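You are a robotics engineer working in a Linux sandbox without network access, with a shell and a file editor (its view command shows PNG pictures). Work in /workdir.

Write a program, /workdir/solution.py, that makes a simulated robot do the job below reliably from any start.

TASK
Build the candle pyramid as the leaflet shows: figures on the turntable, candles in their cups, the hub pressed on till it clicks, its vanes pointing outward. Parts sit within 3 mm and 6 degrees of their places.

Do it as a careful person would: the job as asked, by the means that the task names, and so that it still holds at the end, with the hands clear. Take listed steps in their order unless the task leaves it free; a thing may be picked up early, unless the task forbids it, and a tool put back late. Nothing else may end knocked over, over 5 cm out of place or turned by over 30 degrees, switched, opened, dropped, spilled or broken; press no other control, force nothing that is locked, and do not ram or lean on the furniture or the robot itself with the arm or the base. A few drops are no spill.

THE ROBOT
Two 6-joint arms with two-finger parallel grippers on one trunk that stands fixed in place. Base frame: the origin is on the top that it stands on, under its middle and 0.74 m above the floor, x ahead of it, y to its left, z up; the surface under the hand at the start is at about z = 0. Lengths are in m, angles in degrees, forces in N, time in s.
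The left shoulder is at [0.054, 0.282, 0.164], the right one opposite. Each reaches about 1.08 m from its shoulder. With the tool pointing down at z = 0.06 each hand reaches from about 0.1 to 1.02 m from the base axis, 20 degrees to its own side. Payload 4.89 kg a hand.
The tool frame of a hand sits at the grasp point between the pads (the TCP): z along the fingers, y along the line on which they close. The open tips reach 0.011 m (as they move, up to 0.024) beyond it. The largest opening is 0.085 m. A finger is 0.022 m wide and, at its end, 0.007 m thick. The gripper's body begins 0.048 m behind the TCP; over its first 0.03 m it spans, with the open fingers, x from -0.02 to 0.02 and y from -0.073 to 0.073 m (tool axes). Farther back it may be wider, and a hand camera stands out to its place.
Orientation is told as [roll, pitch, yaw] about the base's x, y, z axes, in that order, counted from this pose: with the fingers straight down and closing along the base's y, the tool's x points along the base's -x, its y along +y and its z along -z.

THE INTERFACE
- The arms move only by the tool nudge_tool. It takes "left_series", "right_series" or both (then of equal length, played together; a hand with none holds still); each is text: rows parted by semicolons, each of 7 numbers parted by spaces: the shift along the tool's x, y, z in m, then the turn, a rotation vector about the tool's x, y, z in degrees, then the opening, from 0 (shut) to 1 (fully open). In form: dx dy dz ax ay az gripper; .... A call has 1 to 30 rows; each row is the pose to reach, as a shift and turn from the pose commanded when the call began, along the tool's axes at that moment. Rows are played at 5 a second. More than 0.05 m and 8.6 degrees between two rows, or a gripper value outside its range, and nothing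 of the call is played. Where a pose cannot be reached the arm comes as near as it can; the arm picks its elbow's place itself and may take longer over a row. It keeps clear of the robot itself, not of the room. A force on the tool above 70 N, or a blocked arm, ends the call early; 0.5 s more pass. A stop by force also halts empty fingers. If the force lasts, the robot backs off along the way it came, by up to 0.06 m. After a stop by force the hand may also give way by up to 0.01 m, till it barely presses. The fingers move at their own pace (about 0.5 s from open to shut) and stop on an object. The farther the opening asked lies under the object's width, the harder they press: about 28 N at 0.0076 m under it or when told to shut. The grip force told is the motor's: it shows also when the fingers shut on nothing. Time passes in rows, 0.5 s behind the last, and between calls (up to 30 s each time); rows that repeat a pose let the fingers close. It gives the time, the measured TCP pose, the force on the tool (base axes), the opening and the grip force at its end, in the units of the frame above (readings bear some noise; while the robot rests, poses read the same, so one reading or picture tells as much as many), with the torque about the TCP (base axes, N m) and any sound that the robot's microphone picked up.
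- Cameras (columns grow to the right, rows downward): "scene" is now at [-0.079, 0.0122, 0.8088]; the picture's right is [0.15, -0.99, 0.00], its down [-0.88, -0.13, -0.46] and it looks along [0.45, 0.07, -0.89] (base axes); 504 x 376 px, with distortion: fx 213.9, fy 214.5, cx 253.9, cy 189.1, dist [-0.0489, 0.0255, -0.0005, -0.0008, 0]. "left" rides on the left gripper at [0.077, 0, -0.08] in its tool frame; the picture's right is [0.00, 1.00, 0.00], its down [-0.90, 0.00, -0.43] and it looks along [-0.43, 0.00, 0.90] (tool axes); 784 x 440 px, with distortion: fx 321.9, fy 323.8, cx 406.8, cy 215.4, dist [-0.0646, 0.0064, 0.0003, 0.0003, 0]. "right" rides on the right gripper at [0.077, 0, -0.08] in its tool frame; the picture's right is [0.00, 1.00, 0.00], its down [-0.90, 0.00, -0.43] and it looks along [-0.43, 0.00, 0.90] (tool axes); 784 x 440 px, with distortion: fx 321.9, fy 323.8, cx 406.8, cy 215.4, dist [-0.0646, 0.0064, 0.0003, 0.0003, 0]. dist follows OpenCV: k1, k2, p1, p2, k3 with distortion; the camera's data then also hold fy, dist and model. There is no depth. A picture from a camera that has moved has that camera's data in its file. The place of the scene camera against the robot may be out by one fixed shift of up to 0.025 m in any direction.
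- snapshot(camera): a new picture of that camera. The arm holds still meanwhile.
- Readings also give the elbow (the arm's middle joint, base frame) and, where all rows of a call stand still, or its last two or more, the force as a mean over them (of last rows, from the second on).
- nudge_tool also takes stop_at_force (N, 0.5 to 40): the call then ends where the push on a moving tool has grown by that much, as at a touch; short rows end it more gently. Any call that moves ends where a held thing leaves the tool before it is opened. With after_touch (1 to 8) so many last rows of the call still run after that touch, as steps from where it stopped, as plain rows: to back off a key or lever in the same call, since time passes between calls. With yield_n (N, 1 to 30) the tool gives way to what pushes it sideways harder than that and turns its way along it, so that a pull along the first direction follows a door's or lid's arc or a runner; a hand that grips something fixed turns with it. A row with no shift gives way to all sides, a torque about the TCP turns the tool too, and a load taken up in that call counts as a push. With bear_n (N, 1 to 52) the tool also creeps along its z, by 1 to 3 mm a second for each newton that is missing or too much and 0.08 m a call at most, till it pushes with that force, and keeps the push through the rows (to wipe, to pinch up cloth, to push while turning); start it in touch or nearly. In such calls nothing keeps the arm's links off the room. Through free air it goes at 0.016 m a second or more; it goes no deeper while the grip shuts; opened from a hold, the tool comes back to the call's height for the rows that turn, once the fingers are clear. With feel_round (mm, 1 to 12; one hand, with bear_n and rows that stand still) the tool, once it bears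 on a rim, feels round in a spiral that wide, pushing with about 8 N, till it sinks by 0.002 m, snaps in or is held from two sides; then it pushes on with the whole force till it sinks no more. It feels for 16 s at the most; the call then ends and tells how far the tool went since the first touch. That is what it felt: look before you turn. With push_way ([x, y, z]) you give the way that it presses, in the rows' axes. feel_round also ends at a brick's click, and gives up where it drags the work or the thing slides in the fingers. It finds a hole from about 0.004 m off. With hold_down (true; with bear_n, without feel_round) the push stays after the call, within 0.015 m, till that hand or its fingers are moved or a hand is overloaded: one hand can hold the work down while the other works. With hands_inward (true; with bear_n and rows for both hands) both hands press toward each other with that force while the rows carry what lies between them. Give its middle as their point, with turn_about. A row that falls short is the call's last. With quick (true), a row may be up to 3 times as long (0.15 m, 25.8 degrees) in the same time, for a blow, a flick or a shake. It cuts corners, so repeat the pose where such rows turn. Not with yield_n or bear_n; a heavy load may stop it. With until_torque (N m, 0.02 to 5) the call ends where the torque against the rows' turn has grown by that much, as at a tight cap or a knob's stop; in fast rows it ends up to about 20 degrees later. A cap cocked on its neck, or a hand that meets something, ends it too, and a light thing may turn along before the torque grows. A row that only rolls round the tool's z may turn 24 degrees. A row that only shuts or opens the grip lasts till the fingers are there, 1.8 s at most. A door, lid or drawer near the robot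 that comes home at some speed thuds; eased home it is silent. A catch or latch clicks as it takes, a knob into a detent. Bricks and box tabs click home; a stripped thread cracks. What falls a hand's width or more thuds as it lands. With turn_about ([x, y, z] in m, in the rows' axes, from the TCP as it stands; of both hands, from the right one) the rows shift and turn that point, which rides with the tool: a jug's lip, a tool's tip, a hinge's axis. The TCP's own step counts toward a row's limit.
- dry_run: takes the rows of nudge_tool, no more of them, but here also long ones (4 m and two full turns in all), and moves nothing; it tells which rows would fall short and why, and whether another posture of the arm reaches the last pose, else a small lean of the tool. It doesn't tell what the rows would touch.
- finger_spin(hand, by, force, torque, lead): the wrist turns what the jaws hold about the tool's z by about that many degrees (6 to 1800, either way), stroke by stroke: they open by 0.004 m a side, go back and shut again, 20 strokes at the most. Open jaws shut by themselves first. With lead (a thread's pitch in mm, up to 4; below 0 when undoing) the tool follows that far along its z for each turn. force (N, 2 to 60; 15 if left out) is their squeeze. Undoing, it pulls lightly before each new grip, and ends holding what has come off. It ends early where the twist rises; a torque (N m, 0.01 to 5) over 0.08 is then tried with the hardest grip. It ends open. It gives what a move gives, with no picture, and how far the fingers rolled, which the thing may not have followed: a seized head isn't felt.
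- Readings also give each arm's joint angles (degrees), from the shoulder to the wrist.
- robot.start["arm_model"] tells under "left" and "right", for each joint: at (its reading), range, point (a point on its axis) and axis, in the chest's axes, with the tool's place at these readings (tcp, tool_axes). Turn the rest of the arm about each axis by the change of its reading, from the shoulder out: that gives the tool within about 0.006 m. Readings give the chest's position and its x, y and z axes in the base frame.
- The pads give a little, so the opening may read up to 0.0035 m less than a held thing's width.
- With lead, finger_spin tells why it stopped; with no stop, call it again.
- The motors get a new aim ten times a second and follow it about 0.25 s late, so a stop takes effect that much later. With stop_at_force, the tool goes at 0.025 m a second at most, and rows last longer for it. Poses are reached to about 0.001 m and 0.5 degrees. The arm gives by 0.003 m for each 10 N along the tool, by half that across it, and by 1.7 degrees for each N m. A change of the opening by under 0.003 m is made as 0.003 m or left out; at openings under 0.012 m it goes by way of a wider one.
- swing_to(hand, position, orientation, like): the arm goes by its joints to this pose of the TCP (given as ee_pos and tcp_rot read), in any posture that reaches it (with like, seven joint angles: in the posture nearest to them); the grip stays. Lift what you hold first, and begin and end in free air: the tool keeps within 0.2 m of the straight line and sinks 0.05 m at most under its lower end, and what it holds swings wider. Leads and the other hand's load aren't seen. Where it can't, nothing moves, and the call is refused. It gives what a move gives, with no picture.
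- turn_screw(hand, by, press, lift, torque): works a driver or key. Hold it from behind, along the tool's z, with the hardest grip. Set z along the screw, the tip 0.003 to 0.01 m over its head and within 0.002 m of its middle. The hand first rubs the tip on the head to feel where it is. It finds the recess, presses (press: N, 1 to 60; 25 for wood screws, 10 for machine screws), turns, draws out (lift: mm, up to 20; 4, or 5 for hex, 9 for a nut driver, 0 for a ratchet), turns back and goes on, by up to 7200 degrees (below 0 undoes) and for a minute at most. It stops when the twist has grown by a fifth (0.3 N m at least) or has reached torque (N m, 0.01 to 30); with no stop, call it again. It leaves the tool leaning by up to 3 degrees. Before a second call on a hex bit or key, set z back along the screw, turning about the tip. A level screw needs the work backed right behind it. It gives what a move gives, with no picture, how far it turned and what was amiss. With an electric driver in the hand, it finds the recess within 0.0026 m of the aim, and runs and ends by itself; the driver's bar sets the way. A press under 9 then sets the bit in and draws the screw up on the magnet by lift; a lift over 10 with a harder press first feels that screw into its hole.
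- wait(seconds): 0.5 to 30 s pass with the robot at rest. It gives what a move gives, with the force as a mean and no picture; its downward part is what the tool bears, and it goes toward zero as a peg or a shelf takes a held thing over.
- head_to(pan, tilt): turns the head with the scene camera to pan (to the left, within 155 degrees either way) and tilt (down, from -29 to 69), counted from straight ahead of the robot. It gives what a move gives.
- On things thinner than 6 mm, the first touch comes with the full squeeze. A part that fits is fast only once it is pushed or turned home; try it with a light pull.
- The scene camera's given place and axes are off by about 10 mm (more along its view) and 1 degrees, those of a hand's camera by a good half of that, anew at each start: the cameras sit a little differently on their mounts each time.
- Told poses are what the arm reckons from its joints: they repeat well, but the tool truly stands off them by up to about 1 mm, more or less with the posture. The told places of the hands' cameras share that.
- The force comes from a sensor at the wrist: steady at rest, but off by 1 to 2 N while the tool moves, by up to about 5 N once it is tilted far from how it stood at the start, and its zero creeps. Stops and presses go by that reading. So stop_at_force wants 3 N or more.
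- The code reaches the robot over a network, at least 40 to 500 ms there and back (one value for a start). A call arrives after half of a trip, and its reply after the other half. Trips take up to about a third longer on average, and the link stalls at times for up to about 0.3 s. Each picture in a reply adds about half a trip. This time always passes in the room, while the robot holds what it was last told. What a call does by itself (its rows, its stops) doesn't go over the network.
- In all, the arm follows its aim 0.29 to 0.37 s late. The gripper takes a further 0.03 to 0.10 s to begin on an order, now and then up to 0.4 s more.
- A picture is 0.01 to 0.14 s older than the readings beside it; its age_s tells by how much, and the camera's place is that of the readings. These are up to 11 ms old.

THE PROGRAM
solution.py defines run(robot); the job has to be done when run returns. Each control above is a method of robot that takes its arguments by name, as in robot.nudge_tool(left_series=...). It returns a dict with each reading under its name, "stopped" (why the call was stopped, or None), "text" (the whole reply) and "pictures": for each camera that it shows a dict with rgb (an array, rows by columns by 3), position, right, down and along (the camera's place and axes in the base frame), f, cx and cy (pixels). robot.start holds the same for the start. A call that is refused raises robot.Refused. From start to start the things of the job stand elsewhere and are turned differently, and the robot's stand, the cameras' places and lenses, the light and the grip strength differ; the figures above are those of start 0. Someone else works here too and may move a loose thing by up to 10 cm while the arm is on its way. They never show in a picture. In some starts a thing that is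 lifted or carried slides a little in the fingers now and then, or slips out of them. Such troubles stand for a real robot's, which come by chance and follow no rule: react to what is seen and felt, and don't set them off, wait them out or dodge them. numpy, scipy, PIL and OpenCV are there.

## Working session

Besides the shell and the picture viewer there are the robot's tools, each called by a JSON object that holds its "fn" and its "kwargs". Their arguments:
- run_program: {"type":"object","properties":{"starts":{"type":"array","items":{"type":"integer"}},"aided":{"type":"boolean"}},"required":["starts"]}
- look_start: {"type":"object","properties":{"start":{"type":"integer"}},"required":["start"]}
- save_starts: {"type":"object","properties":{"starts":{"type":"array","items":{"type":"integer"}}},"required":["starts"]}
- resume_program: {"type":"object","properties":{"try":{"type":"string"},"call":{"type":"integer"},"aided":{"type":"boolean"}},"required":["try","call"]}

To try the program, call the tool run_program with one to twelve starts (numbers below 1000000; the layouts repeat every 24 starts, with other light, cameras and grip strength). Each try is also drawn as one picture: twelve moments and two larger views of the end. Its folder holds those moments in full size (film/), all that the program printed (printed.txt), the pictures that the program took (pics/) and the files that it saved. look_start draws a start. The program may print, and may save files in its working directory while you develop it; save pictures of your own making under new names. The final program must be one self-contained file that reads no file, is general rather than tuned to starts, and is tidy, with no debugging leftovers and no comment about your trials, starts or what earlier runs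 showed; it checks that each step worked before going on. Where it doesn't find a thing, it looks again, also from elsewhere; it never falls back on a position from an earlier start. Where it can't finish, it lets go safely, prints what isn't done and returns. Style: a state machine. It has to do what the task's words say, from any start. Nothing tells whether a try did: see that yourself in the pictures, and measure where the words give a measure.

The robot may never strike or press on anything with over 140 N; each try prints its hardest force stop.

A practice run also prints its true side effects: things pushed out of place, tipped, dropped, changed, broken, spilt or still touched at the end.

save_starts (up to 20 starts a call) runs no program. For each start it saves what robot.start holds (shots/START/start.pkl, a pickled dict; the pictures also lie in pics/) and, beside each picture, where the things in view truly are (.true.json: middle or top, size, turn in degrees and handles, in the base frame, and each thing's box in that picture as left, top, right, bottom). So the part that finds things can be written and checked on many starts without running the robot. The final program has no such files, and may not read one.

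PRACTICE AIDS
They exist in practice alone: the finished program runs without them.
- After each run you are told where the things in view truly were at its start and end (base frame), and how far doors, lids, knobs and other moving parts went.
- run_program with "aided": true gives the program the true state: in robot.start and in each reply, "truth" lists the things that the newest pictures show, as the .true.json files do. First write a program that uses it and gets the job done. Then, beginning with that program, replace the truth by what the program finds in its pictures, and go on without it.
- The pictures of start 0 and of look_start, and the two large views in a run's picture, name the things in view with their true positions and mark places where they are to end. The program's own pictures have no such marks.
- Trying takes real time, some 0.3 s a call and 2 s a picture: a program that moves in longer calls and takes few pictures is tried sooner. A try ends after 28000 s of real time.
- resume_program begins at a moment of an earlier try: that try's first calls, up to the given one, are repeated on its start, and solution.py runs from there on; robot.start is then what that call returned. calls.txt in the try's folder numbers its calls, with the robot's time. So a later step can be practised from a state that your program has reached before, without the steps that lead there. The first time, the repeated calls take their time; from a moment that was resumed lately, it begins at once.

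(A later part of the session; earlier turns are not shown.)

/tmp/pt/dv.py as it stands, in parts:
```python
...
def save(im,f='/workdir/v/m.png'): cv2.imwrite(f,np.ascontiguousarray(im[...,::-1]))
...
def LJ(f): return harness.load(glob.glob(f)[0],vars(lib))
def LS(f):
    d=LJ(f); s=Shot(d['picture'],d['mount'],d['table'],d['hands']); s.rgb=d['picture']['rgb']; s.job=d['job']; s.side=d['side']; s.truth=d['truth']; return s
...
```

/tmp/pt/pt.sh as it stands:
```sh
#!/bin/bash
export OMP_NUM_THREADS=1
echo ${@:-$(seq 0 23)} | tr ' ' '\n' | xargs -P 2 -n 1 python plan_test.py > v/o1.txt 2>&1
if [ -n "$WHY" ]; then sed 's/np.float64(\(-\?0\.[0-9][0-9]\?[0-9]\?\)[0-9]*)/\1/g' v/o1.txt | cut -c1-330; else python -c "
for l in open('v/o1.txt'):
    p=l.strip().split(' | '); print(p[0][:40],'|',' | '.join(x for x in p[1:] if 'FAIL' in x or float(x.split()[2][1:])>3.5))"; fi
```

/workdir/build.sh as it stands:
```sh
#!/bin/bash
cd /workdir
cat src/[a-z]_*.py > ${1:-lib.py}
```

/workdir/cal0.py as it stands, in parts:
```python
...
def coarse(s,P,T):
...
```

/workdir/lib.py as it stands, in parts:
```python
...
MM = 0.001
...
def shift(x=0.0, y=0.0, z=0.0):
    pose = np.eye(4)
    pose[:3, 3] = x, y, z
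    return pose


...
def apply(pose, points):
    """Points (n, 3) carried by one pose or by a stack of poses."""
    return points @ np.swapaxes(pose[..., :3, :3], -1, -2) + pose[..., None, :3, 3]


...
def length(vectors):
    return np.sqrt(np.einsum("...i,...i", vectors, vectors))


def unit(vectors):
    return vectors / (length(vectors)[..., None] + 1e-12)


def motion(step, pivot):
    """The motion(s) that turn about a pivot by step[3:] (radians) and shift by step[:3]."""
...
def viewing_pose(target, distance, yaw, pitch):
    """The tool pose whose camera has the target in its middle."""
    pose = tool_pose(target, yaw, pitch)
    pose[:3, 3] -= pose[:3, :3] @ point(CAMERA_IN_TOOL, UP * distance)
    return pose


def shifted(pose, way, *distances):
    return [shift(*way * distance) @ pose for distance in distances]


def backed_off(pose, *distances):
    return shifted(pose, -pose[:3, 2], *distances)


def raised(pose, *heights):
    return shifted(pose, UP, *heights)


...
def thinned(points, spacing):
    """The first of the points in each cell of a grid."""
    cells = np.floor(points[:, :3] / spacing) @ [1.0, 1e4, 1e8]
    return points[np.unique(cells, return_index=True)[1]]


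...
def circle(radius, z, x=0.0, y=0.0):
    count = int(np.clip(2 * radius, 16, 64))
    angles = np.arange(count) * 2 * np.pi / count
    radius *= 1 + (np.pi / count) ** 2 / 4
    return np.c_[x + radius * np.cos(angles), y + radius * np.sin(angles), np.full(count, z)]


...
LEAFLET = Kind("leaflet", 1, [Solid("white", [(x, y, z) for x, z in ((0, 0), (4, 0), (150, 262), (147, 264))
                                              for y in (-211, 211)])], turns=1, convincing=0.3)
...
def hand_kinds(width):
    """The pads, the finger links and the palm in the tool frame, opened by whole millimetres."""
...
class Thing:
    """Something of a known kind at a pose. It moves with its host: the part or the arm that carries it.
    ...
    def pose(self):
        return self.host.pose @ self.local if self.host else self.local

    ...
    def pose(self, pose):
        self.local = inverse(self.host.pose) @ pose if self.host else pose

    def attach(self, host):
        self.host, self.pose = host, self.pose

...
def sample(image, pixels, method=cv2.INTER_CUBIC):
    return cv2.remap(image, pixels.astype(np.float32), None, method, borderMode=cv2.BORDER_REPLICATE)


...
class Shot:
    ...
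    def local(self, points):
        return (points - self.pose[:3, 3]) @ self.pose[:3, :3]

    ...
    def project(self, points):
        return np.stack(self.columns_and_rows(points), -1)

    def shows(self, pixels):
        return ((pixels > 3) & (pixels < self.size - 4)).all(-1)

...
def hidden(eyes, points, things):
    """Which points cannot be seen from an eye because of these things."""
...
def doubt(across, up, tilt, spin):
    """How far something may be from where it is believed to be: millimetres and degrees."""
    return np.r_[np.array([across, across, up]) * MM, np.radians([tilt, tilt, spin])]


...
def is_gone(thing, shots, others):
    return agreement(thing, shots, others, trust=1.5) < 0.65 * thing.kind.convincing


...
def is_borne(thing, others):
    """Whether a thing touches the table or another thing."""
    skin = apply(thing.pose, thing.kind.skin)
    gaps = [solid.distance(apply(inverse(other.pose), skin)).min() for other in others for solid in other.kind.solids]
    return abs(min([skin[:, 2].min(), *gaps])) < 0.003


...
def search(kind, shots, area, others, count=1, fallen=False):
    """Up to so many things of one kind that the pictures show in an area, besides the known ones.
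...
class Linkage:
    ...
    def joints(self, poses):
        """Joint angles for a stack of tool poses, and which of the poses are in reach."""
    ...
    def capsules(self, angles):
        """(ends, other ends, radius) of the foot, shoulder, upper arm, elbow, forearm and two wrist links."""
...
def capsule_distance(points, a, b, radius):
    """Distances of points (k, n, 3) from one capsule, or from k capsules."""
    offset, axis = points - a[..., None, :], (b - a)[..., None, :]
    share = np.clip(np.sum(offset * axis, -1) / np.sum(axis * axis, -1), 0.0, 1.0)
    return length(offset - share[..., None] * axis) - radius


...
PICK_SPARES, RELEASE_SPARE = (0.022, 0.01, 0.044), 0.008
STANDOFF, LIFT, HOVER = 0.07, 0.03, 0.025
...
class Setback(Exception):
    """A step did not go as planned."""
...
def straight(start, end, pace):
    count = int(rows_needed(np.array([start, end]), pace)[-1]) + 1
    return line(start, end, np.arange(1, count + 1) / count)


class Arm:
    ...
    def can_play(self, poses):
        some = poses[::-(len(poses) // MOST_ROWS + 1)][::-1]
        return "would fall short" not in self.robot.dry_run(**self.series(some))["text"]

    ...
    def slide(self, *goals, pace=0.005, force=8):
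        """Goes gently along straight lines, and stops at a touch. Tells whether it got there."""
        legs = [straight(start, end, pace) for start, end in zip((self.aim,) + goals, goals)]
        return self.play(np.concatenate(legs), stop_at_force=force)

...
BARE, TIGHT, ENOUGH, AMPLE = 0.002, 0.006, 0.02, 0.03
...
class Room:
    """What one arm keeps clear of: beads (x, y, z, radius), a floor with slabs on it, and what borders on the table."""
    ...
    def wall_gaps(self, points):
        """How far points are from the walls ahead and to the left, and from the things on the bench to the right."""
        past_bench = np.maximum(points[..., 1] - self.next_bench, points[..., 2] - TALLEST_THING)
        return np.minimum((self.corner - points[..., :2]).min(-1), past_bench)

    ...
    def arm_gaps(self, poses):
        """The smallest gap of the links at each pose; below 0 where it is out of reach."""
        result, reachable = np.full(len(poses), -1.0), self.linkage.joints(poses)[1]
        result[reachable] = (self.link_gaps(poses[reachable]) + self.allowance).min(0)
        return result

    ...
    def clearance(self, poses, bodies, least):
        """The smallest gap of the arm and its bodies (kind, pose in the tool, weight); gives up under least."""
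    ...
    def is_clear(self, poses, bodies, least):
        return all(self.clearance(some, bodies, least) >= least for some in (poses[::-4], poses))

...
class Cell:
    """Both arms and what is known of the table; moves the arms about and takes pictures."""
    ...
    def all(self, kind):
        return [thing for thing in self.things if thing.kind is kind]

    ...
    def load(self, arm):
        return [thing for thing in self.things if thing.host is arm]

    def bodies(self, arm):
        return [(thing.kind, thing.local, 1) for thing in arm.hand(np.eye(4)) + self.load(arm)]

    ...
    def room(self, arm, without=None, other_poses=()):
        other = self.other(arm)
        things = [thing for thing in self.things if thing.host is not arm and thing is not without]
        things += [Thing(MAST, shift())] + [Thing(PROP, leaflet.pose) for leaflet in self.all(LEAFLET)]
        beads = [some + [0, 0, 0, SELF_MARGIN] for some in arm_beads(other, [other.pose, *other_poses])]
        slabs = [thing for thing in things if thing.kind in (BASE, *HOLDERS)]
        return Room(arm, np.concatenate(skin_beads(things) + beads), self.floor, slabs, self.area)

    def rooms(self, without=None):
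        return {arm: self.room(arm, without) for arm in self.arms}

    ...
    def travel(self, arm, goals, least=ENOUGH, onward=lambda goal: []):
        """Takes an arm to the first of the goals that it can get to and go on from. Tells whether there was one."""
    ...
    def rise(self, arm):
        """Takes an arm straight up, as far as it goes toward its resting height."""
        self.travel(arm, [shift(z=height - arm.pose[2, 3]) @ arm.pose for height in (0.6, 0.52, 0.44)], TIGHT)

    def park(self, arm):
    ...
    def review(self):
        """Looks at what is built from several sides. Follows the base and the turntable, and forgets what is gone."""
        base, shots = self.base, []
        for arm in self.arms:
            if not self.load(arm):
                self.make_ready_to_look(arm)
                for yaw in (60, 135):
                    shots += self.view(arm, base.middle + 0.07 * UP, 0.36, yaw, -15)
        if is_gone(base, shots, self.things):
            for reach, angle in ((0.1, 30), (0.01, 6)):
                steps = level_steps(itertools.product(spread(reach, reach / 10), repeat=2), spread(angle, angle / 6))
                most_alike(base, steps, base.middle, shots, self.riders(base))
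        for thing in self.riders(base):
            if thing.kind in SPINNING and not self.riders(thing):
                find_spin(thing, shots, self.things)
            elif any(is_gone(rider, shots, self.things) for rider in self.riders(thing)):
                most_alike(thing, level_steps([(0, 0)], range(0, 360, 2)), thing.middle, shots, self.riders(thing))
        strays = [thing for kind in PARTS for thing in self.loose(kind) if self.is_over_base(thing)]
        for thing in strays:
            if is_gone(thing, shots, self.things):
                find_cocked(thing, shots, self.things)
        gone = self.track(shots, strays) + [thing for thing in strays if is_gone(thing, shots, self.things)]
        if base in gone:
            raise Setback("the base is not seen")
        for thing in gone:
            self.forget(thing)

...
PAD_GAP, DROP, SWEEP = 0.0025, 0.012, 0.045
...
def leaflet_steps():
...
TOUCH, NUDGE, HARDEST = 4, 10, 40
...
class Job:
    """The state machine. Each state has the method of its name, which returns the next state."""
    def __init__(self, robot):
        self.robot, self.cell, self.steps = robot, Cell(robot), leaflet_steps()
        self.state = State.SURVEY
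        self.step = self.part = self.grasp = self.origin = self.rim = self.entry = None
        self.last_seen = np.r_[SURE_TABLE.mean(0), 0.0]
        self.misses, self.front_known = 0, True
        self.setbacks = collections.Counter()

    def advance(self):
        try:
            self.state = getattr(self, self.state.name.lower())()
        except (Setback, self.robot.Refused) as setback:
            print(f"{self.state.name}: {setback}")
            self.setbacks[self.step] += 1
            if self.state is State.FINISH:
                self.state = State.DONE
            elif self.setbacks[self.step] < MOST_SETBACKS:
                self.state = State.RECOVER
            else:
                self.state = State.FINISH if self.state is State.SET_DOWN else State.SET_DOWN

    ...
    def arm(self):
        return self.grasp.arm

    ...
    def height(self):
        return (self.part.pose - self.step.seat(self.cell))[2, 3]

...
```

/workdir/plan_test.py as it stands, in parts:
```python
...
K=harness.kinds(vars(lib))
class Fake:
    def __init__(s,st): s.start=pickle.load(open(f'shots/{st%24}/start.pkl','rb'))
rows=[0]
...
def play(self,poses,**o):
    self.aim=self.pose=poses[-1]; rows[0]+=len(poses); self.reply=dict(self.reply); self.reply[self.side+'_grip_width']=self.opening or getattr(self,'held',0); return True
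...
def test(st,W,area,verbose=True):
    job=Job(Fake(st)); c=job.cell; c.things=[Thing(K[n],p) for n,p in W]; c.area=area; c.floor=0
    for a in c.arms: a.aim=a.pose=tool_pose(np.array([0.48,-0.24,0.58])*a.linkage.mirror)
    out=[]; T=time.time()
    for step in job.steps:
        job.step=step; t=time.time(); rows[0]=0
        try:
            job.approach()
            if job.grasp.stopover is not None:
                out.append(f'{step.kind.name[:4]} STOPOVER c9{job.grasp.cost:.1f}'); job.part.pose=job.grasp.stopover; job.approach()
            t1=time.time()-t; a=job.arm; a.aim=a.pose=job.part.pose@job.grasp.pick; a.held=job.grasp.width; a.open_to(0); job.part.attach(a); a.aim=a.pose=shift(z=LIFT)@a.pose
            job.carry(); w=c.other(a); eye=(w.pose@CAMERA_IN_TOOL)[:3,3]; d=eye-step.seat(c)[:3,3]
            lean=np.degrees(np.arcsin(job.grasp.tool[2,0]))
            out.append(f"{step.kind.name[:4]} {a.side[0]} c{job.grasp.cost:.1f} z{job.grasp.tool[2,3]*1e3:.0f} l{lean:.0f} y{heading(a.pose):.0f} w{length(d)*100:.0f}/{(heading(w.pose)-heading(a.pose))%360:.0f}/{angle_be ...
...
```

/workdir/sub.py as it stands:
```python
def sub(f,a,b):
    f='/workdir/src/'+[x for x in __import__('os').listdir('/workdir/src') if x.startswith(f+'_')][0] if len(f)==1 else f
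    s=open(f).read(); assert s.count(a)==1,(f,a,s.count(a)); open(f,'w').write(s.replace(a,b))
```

```bash
cd /workdir; export OMP_NUM_THREADS=1; cp -r src src_038; cat > e.py <<'EOF'
from sub import sub
sub('f', '''    def __init__(self, arm, beads, floor, slabs, area):
''', '''    def __init__(self, arm, load, beads, floor, slabs, area):
''')
sub('f', '''        self.allowance = np.maximum''', '''        self.near_foot = beads[length(beads[:, :3] - arm.linkage.foot * arm.linkage.mirror) - beads[:, 3] < 0.26]
        self.load = [thinned(apply(thing.local, thing.kind.skin), 0.012) for thing in load]
        self.allowance = np.maximum''')
sub('f', '''        """How far each link is from things and walls, and the hand and the wrist from their own arm."""
''', '''        """How far each link is from things and walls, and the hand, its load and the wrist from their own arm.

        The shoulder only turns on the spot, so it may pass things twice as closely as the other links.
        """
''')
sub('f', '''        gaps = []
        for a, b, radius in links[1:]:
            gaps.append((capsule_distance(self.coarse[:, :3], a, b, radius + 0.01) - self.coarse[:, 3]).min(1))
''', '''        shoulder = capsule_distance(self.near_foot[:, :3], *links[1]) - self.near_foot[:, 3]
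        gaps = [2 * (shoulder.min(1, initial=AMPLE) - BARE)]
        for a, b, radius in links[2:]:
            gaps.append((capsule_distance(self.coarse[:, :3], a, b, radius + 0.01) - self.coarse[:, 3]).min(1))
''')
sub('f', '''min(1) - links[5][2])
        gaps.append(wrist''', '''min(1) - links[5][2])
            gaps += [capsule_distance(apply(poses, skin), a, b, radius + 0.01).min(1) for skin in self.load]
        gaps.append(wrist''')
sub('g', "return Room(arm, np.concatenate", "return Room(arm, self.load(arm), np.concatenate")
sub('g', '''    def withdraw(self, arm):
        """Draws a hand gently out of a tight place: straight up with a load, else along its fingers."""
''', '''    def back_off(self, arm):
        """Draws a hand gently back along its fingers; straight up with a load, or if the arm would meet something."""
        for way in (raised,) if self.load(arm) else (backed_off, raised):
            poses = way(arm.aim, *np.linspace(0.0, STANDOFF, 5))
            if self.room(arm).arm_gaps(np.array(poses)).min() > BARE:
                arm.slide(poses[-1])
                return

    def withdraw(self, arm):
        """Takes a hand out of a tight place, if it is in one."""
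''')
sub('g', "            arm.slide(*(raised if self.load(arm) else backed_off)(arm.aim, STANDOFF))\n", "            self.back_off(arm)\n")
sub('j', "        self.arm.slide(*backed_off(self.arm.aim, STANDOFF))\n", "        self.cell.back_off(self.arm)\n")
sub('j', '''                    arm.slide(end, pace=0.002, force=TOUCH)
''', '''                    arm.slide(end, pace=0.002, force=TOUCH)
                    arm.slide(start)
                arm.slide(*raised(arm.aim, STANDOFF))
''')
sub('h', '''    ways = [way for way in unit(circle(1, 0)) if rooms[cell.arms[0]].wall_gaps(part.middle + 3 * SWEEP * way) > 0]
''', '''    ways = [way for way in unit(circle(1, 0)) if cell.is_on_table(part.middle + 3 * SWEEP * way)]
''')
sub('g', '''    def riders(self, host):''', '''    def is_on_table(self, place):
        return np.all((self.area[0] < place[:2]) & (place[:2] < self.area[1]))

    def riders(self, host):''')
EOF
python3 e.py; ./build.sh; cat > t.py <<'EOF'
from dv import *
from plan_test import *
for st in range(24):
    W,area=pickle.load(open(f'v/world{st}.pkl','rb'))
    job=Job(Fake(st)); c=job.cell; c.things=[Thing(K[n],p) for n,p in W]; c.area=area; c.floor=0
    for a in c.arms:
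        q=np.tile(a.linkage.joints(a.pose[None])[0],(81,1)); p0=np.degrees(q[0,0]); q[:,0]=np.radians(np.arange(-70,91,2)); L=a.linkage.capsules(q)
        for t in c.things:
            g=capsule_distance(apply(t.pose,t.kind.skin),*L[1]).min(1)
            if g.min()<0.035: print(st,a.side,t.kind.name,round(g.min()*1e3),'at pan',np.degrees(q[g.argmin(),0]).round(),'start pan',round(p0))
# back-off check on earlier runs
n=0
for f in sorted(glob.glob('runs/03[58]_*/job_*_RELEASE.pkl')):
    j=LJ(f); a=j.arm; j.part.attach(None); g=j.cell.room(a).arm_gaps(np.array(backed_off(a.aim,*np.linspace(0,STANDOFF,5)))); n+=1
    if g.min()<0.008: print(f,j.part.kind.name,g)
print(n)
EOF
python3 t.py
```

```text
1 left turntable 5 at pan -42.0 start pan 15
4 left turntable 4 at pan -4.0 start pan 12
4 left post 24 at pan -70.0 start pan 12
6 left turntable -1 at pan -40.0 start pan 20
7 left turntable -60 at pan -28.0 start pan 13
9 left turntable 12 at pan -70.0 start pan 13
10 left turntable -3 at pan -16.0 start pan 14
13 left turntable 13 at pan 10.0 start pan -4
14 left turntable -15 at pan -22.0 start pan 4
16 left turntable -22 at pan -70.0 start pan -16
17 left turntable 18 at pan -4.0 start pan 12
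19 left turntable -30 at pan -46.0 start pan 8
20 left turntable 27 at pan -6.0 start pan 19
runs/038_start157/job_0690_RELEASE.pkl vane [-1. -1. -1. -1. -1.]
275
```

```bash
cd /workdir; export OMP_NUM_THREADS=1; cat > e.py <<'EOF'
from sub import sub
sub('f', "initial=AMPLE) - BARE)]", "initial=AMPLE) - TIGHT)]")
sub('f', "so it may pass things twice as closely as the other links.", "so it may pass things more closely than the other links.")
sub('g', '''        """Takes an arm straight up, as far as it goes toward its resting height."""
        self.travel(arm, [shift(z=height - arm.pose[2, 3]) @ arm.pose for height in (0.6, 0.52, 0.44)], TIGHT)
''', '''        """Takes an arm up as far as it goes toward its resting height, in a straight line if that is clear."""
        goals = raised(arm.aim, *np.array([0.6, 0.52, 0.44]) - arm.aim[2, 3])
        for route in (straight(arm.aim, goal, 0.03) for goal in goals):
            if self.room(arm).is_clear(route, self.bodies(arm), TIGHT) and arm.can_play(route):
                return arm.play(route)
        return self.travel(arm, goals, TIGHT)
''')
sub('/workdir/plan_test.py', "    for step in job.steps:\n", "    for step in job.steps[:int(os.environ.get('STEPS',99))]:\n")
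EOF
python3 e.py; ./build.sh; cat > t.py <<'EOF'
from dv import *
import os; os.environ['STEPS']='1'
from plan_test import *
rng=np.random.default_rng(1)
for st in [13,13,4,7,10,14,1,6,8,21,23,20,2,17,19,16,9,11,22,0,3,5,12,15,18]:
    W,area=pickle.load(open(f'v/world{st}.pkl','rb'))
    job=Job(Fake(st)); c=job.cell
    for arm in c.arms: arm.play(straight(arm.aim, shift(z=max(0.0, c.floor + 0.08 - arm.aim[2, 3])) @ arm.aim, 0.04))
    rows[0]=0; c.rise(c.arms[1]); print('rise',rows[0],round(c.arms[1].aim[2,3],2),end=' ')
    W=[(n,motion(rng.normal(size=6)*doubt(1,.5,.2,.5),p[:3,3])@p) for n,p in W]
    test(st,W,area)
EOF
timeout 560 python3 t.py
```

```text
rise 9 0.6 13 16s turn l c2.1 z104 l-53 y171 w23/99/61 14+1s
rise 9 0.6 13 16s turn l c2.1 z104 l-53 y171 w23/99/61 15+1s
rise 9 0.6 4 25s turn l c3.7 z104 l-53 y142 w27/278/62 24+1s
rise 9 0.6 7 18s turn r c2.9 z105 l-45 y-109 w23/259/61 17+1s
rise 9 0.6 10 15s turn l c2.1 z105 l-45 y119 w23/256/61 14+1s
rise 9 0.6 14 10s turn l c1.7 z183 l-38 y44 w23/271/61 9+1s
rise 9 0.6 1 4s turn l c0.5 z186 l-15 y57 w23/93/61 2+3s
rise 6 0.52 6 3s turn l c0.4 z186 l-15 y29 w23/271/61 2+1s
rise 9 0.6 8 6s turn l c1.0 z184 l-30 y45 w23/270/61 5+1s
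rise 6 0.52 21 9s turn l c1.5 z183 l-38 y-28 w23/238/61 8+1s
rise 9 0.6 23 2s turn l c0.3 z186 l-15 y17 w23/268/61 1+1s
rise 4 0.44 20 9s turn r c1.5 z186 l-15 y-135 w23/270/61 8+1s
rise 9 0.6 2 60s turn l c1.9 z105 l-45 y1 w23/254/61 58+1s
rise 9 0.6 17 19s turn l c2.8 z102 l-60 y47 w23/103/61 17+1s
rise 9 0.6 19 1s turn l c0.2 z186 l-15 y167 w23/118/61 1+1s
rise 6 0.52 16 11s turn l c2.1 z182 l-45 y49 w23/266/61 10+1s
rise 9 0.6 9 3s turn l c0.3 z186 l-15 y38 w23/277/61 2+1s
rise 9 0.6 11 1s turn r c0.1 z186 l-15 y-172 w23/277/61 0+1s
rise 9 0.6 22 2s turn l c0.2 z186 l-15 y178 w23/92/61 1+1s
rise 9 0.6 0 1s turn l c0.1 z186 l-15 y175 w23/95/61 0+1s
rise 9 0.6 3 5s turn r c1.1 z186 l-15 y-175 w23/265/61 5+1s
rise 6 0.52 5 2s turn l c0.2 z186 l-15 y12 w23/273/61 1+1s
rise 9 0.6 12 5s turn r c1.1 z186 l-15 y-174 w23/264/61 4+1s
rise 6 0.52 15 5s turn l c1.0 z184 l-30 y22 w23/263/61 4+1s
rise 6 0.52 18 2s turn l c0.1 z186 l-15 y2 w23/268/61 1+1s
```

```bash
cd /workdir; export OMP_NUM_THREADS=1; cat > t.py <<'EOF'
from dv import *
import os; os.environ['STEPS']='1'
from plan_test import *
rng=np.random.default_rng(2)
tr=Cell.travel
def travel(c,arm,goals,*a):
    t=time.time(); goals=goals if not isinstance(goals,list) else goals; r=tr(c,arm,goals,*a)
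    if time.time()-t>4 and isinstance(goals,list): print('   ',arm.side,r,f'{time.time()-t:.0f}s',np.degrees(arm.linkage.joints(np.array(goals[:1]))[0]).round(),round(c.room(arm).clearance(goals[:1],c.bodies(arm),0),4))
    return r
Cell.travel=travel
for st in [2,2,2,2,4,4,4,7,7,7,17,17,10,10]:
    W,area=pickle.load(open(f'v/world{st}.pkl','rb'))
    W=[(n,motion(rng.normal(size=6)*doubt(1,.5,.2,.5),p[:3,3])@p) for n,p in W]
    test(st,W,area+rng.choice([-.005,0,.005],(2,2)))
EOF
timeout 570 python3 t.py
```

```text
    left False 13s [[109.  -7. 120.  86. 127. 149.]] 0.0178
    left False 15s [[112. -10. 123.  90. 130. 136.]] 0.03
2 40s turn l c1.9 z181 l-53 y0 w23/270/61 39+1s
    left False 19s [[112.  -9. 122.  89. 130. 136.]] 0.03
    left False 11s [[109.  -7. 119.  86. 126. 149.]] 0.0156
    left False 20s [[118.  -7. 125.  89. 137. 131.]] 0.03
2 62s turn l c1.9 z183 l-38 y165 w23/90/61 61+1s
    left False 11s [[109.  -8. 120.  86. 126. 150.]] 0.0205
    left False 23s [[112. -10. 123.  89. 130. 137.]] 0.03
2 46s turn l c1.9 z105 l-45 y1 w23/254/61 45+1s
    left False 14s [[109.  -8. 120.  87. 127. 148.]] 0.0221
2 28s turn l c1.8 z105 l-45 y180 w23/255/61 26+2s
4 25s turn l c3.9 z102 l-60 y143 w23/127/61 24+1s
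4 24s turn l c3.8 z104 l-53 y129 w23/126/50 23+1s
4 22s turn l c3.5 z104 l-53 y142 w27/278/62 21+1s
7 17s turn r c2.9 z105 l-45 y-108 w23/258/61 16+1s
7 20s turn r c2.9 z105 l-45 y-108 w23/258/61 17+3s
7 17s turn r c2.9 z105 l-45 y-107 w23/257/61 16+1s
17 20s turn l c2.8 z182 l-45 y166 w23/89/61 19+1s
17 20s turn l c2.9 z182 l-45 y166 w23/89/61 19+1s
10 13s turn l c1.9 z105 l-45 y120 w23/255/61 12+1s
10 15s turn l c2.1 z105 l-45 y120 w23/255/61 14+1s
```

```bash
cd /workdir; export OMP_NUM_THREADS=1; awk 'length>120{print FILENAME": "FNR": "length": "$0}' src/*.py; python3 -m pyflakes lib.py 2>&1 | head; cat > t.py <<'EOF'
from dv import *
s=LS('runs/038_start157/shot_0084.pkl'); L=s.job.cell.all(LEAFLET)[0]
best=None
up=unit(L.pose[:3,:3]@np.array([.147,0,.264])); right=-L.pose[:3,1]; o=L.pose[:3,3]
C=np.array([o+a*right+b*up for a in(-.2,.2) for b in (0.01,.27)])
for f in sorted(glob.glob('runs/038_start157/shot_*.pkl'))[:60]:
    s=LS(f); p=s.project(C)
    if s.shows(p).all() and (s.local(C)[:,2]>0).all():
        a=cv2.contourArea(cv2.convexHull(p.astype(np.float32)))*(1-hidden(s.pose[:3,3],np.array([o+a*right+b*up for a in np.linspace(-.2,.2,9) for b in np.linspace(0,.27,6)]),s.hands).mean())**4
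        if not best or a>best[0]: best=(a,f,s)
print(best[:2]); s=best[2]
X,Y=np.meshgrid(np.arange(-.22,.22,.0004),np.arange(.31,0,-.0004)); save(sample(s.rgb,s.project(o+X[...,None]*right+Y[...,None]*up)))
EOF
python3 t.py; ls v | grep -i leaf
```

```text
src/b_shapes.py: 166: 121:     links = [(17, half + 1, half + 32, tip - 54, tip - 37), (19.5, min(half + 3, 12), min(half + 52, 73), -80, tip - 54)]
src/c_vision.py: 450: 124:         for score, thing in sorted(zip(scores, things), key=lambda find: -find[0] - (fallen and is_borne(find[1], others))):
src/g_cell.py: 132: 121:         goals = (viewing_pose(target, distance * farther, yaw + aside, pitch + lean) for farther, aside, lean in changes)
src/g_cell.py: 277: 122:         """Brings the other hand's camera to where it sees a part and its seat from the side, with no like part behind."""
src/g_cell.py: 299: 121:         ranked = (viewing_pose(target, *option) for option in sorted(itertools.compress(options, free), key=merit)[::-1])
src/h_steps.py: 69: 121:         pads = np.concatenate([hand_kinds(round((self.width + spare) / MM))[0].corners for spare in (0, PICK_SPARES[1])])
src/j_job.py: 100: 126:                 if cell.travel(self.arm, shifted(tool, self.grasp.way, STANDOFF), BARE, lambda goal: raised(tool, 0.0, LIFT)):
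python3.13: No module named pyflakes
(np.float64(40474.51227328762), 'runs/038_start157/shot_0145.pkl')
```

```bash
cd /workdir; export OMP_NUM_THREADS=1; cat > e.py <<'EOF'
from sub import sub
sub('b', "tip - 37), (19.5,", "tip - 37),\n             (19.5,")
sub('c', '''        for score, thing in sorted(zip(scores, things), key=lambda find: -find[0] - (fallen and is_borne(find[1], others))):
''', '''        finds = sorted(zip(scores, things), key=lambda find: -find[0] - (fallen and is_borne(find[1], others)))
        for score, thing in finds:
''')
sub('g', "pitch + lean) for farther, aside, lean in changes)", "pitch + lean)\n                 for farther, aside, lean in changes)")
sub('g', "Brings the other hand's camera to where it sees a part and its seat from the side, with no like part behind.",
    "Brings the other camera to where it sees a part and its seat from the side, with no like part behind.")
sub('g', '''        ranked = (viewing_pose(target, *option) for option in sorted(itertools.compress(options, free), key=merit)[::-1])
''', '''        options = sorted(itertools.compress(options, free), key=merit)
        ranked = (viewing_pose(target, *option) for option in reversed(options))
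''')
sub('h', '''        pads = np.concatenate([hand_kinds(round((self.width + spare) / MM))[0].corners for spare in (0, PICK_SPARES[1])])
''', '''        widths = self.width, self.width + min(PICK_SPARES)
        pads = np.concatenate([hand_kinds(round(width / MM))[0].corners for width in widths])
''')
sub('j', '''                if cell.travel(self.arm, shifted(tool, self.grasp.way, STANDOFF), BARE, lambda goal: raised(tool, 0.0, LIFT)):
''', '''                goals = shifted(tool, self.grasp.way, STANDOFF)
                if cell.travel(self.arm, goals, BARE, lambda goal: raised(tool, 0.0, LIFT)):
''')
sub('j', '''        self.robot, self.cell, self.steps = robot, Cell(robot), leaflet_steps()
''', '''        self.cell, self.steps = Cell(robot), leaflet_steps()
''')
sub('j', '''    def advance(self):
        try:''', '''    def advance(self):
        """Runs one state. Whatever goes wrong in it counts as a setback, so that the job always ends safely."""
        try:''')
sub('j', "except (Setback, self.robot.Refused) as setback:", "except Exception as setback:")
sub('g', '''        if is_gone(base, shots, self.things):
''', '''        if not shots:
            raise Setback("there is no place to look from")
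        if is_gone(base, shots, self.things):
''')
s=open('src/a_geometry.py').read().rstrip('\n')+'\n\n\n'; open('src/a_geometry.py','w').write(s)
EOF
python3 e.py; ./build.sh; awk 'length>120' lib.py; python3 - <<'EOF'
import ast,re,collections
s=open('/workdir/lib.py').read(); t=ast.parse(s)
names=collections.Counter(re.findall(r'\w+',s))
for n in ast.walk(t):
    if isinstance(n,(ast.FunctionDef,ast.ClassDef)) and names[n.name]<2 and n.name.upper() not in names: print('unused',n.name)
    if isinstance(n,ast.Name) and isinstance(n.ctx,ast.Store) and names[n.id]<2: print('unused',n.id)
    if isinstance(n,ast.Attribute) and isinstance(n.ctx,ast.Store) and names[n.attr]<2: print('unused',n.attr)
print(re.findall(r'\n{4,}.*',s)); print([l for l in s.splitlines() if re.search(r'\b(start \d|trial run|try |tries|debug|truth|pickle|open\()',l)])
EOF
./pt.sh 13 4 20 8 11
```

```text
['\n\n\n\n# ---------------------------------------------------------------- shapes of the parts']
[]
13 97s turn l c2.1 z104 l-53 y171 w23/99 | 
4 157s turn l c3.7 z104 l-53 y142 w27/27 | vane r c6.2 z36 l38 y-143 w32/233/62 10+1s | vane STOPOVER c910.2
20 87s turn r c1.7 z186 l-15 y-136 w23/2 | 
8 68s turn l c1.0 z184 l-30 y45 w23/270/ | 
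11 78s turn r c0.2 z186 l-15 y-7 w23/97/ | 
```

```bash
cd /workdir; sed -i '1{/^$/d}' src/b_shapes.py; ./dev.sh; ls scen.txt drop.txt 2>&1; python3 -c "
import re;print(re.findall(r'\n{4,}.*',open('lib.py').read()))"; df -h /workdir | tail -1; du -sh runs
```

```text
ls: cannot access 'scen.txt': No such file or directory
ls: cannot access 'drop.txt': No such file or directory
[]
/dev/vda        252G   29G   53G  36% /
27G	runs
```

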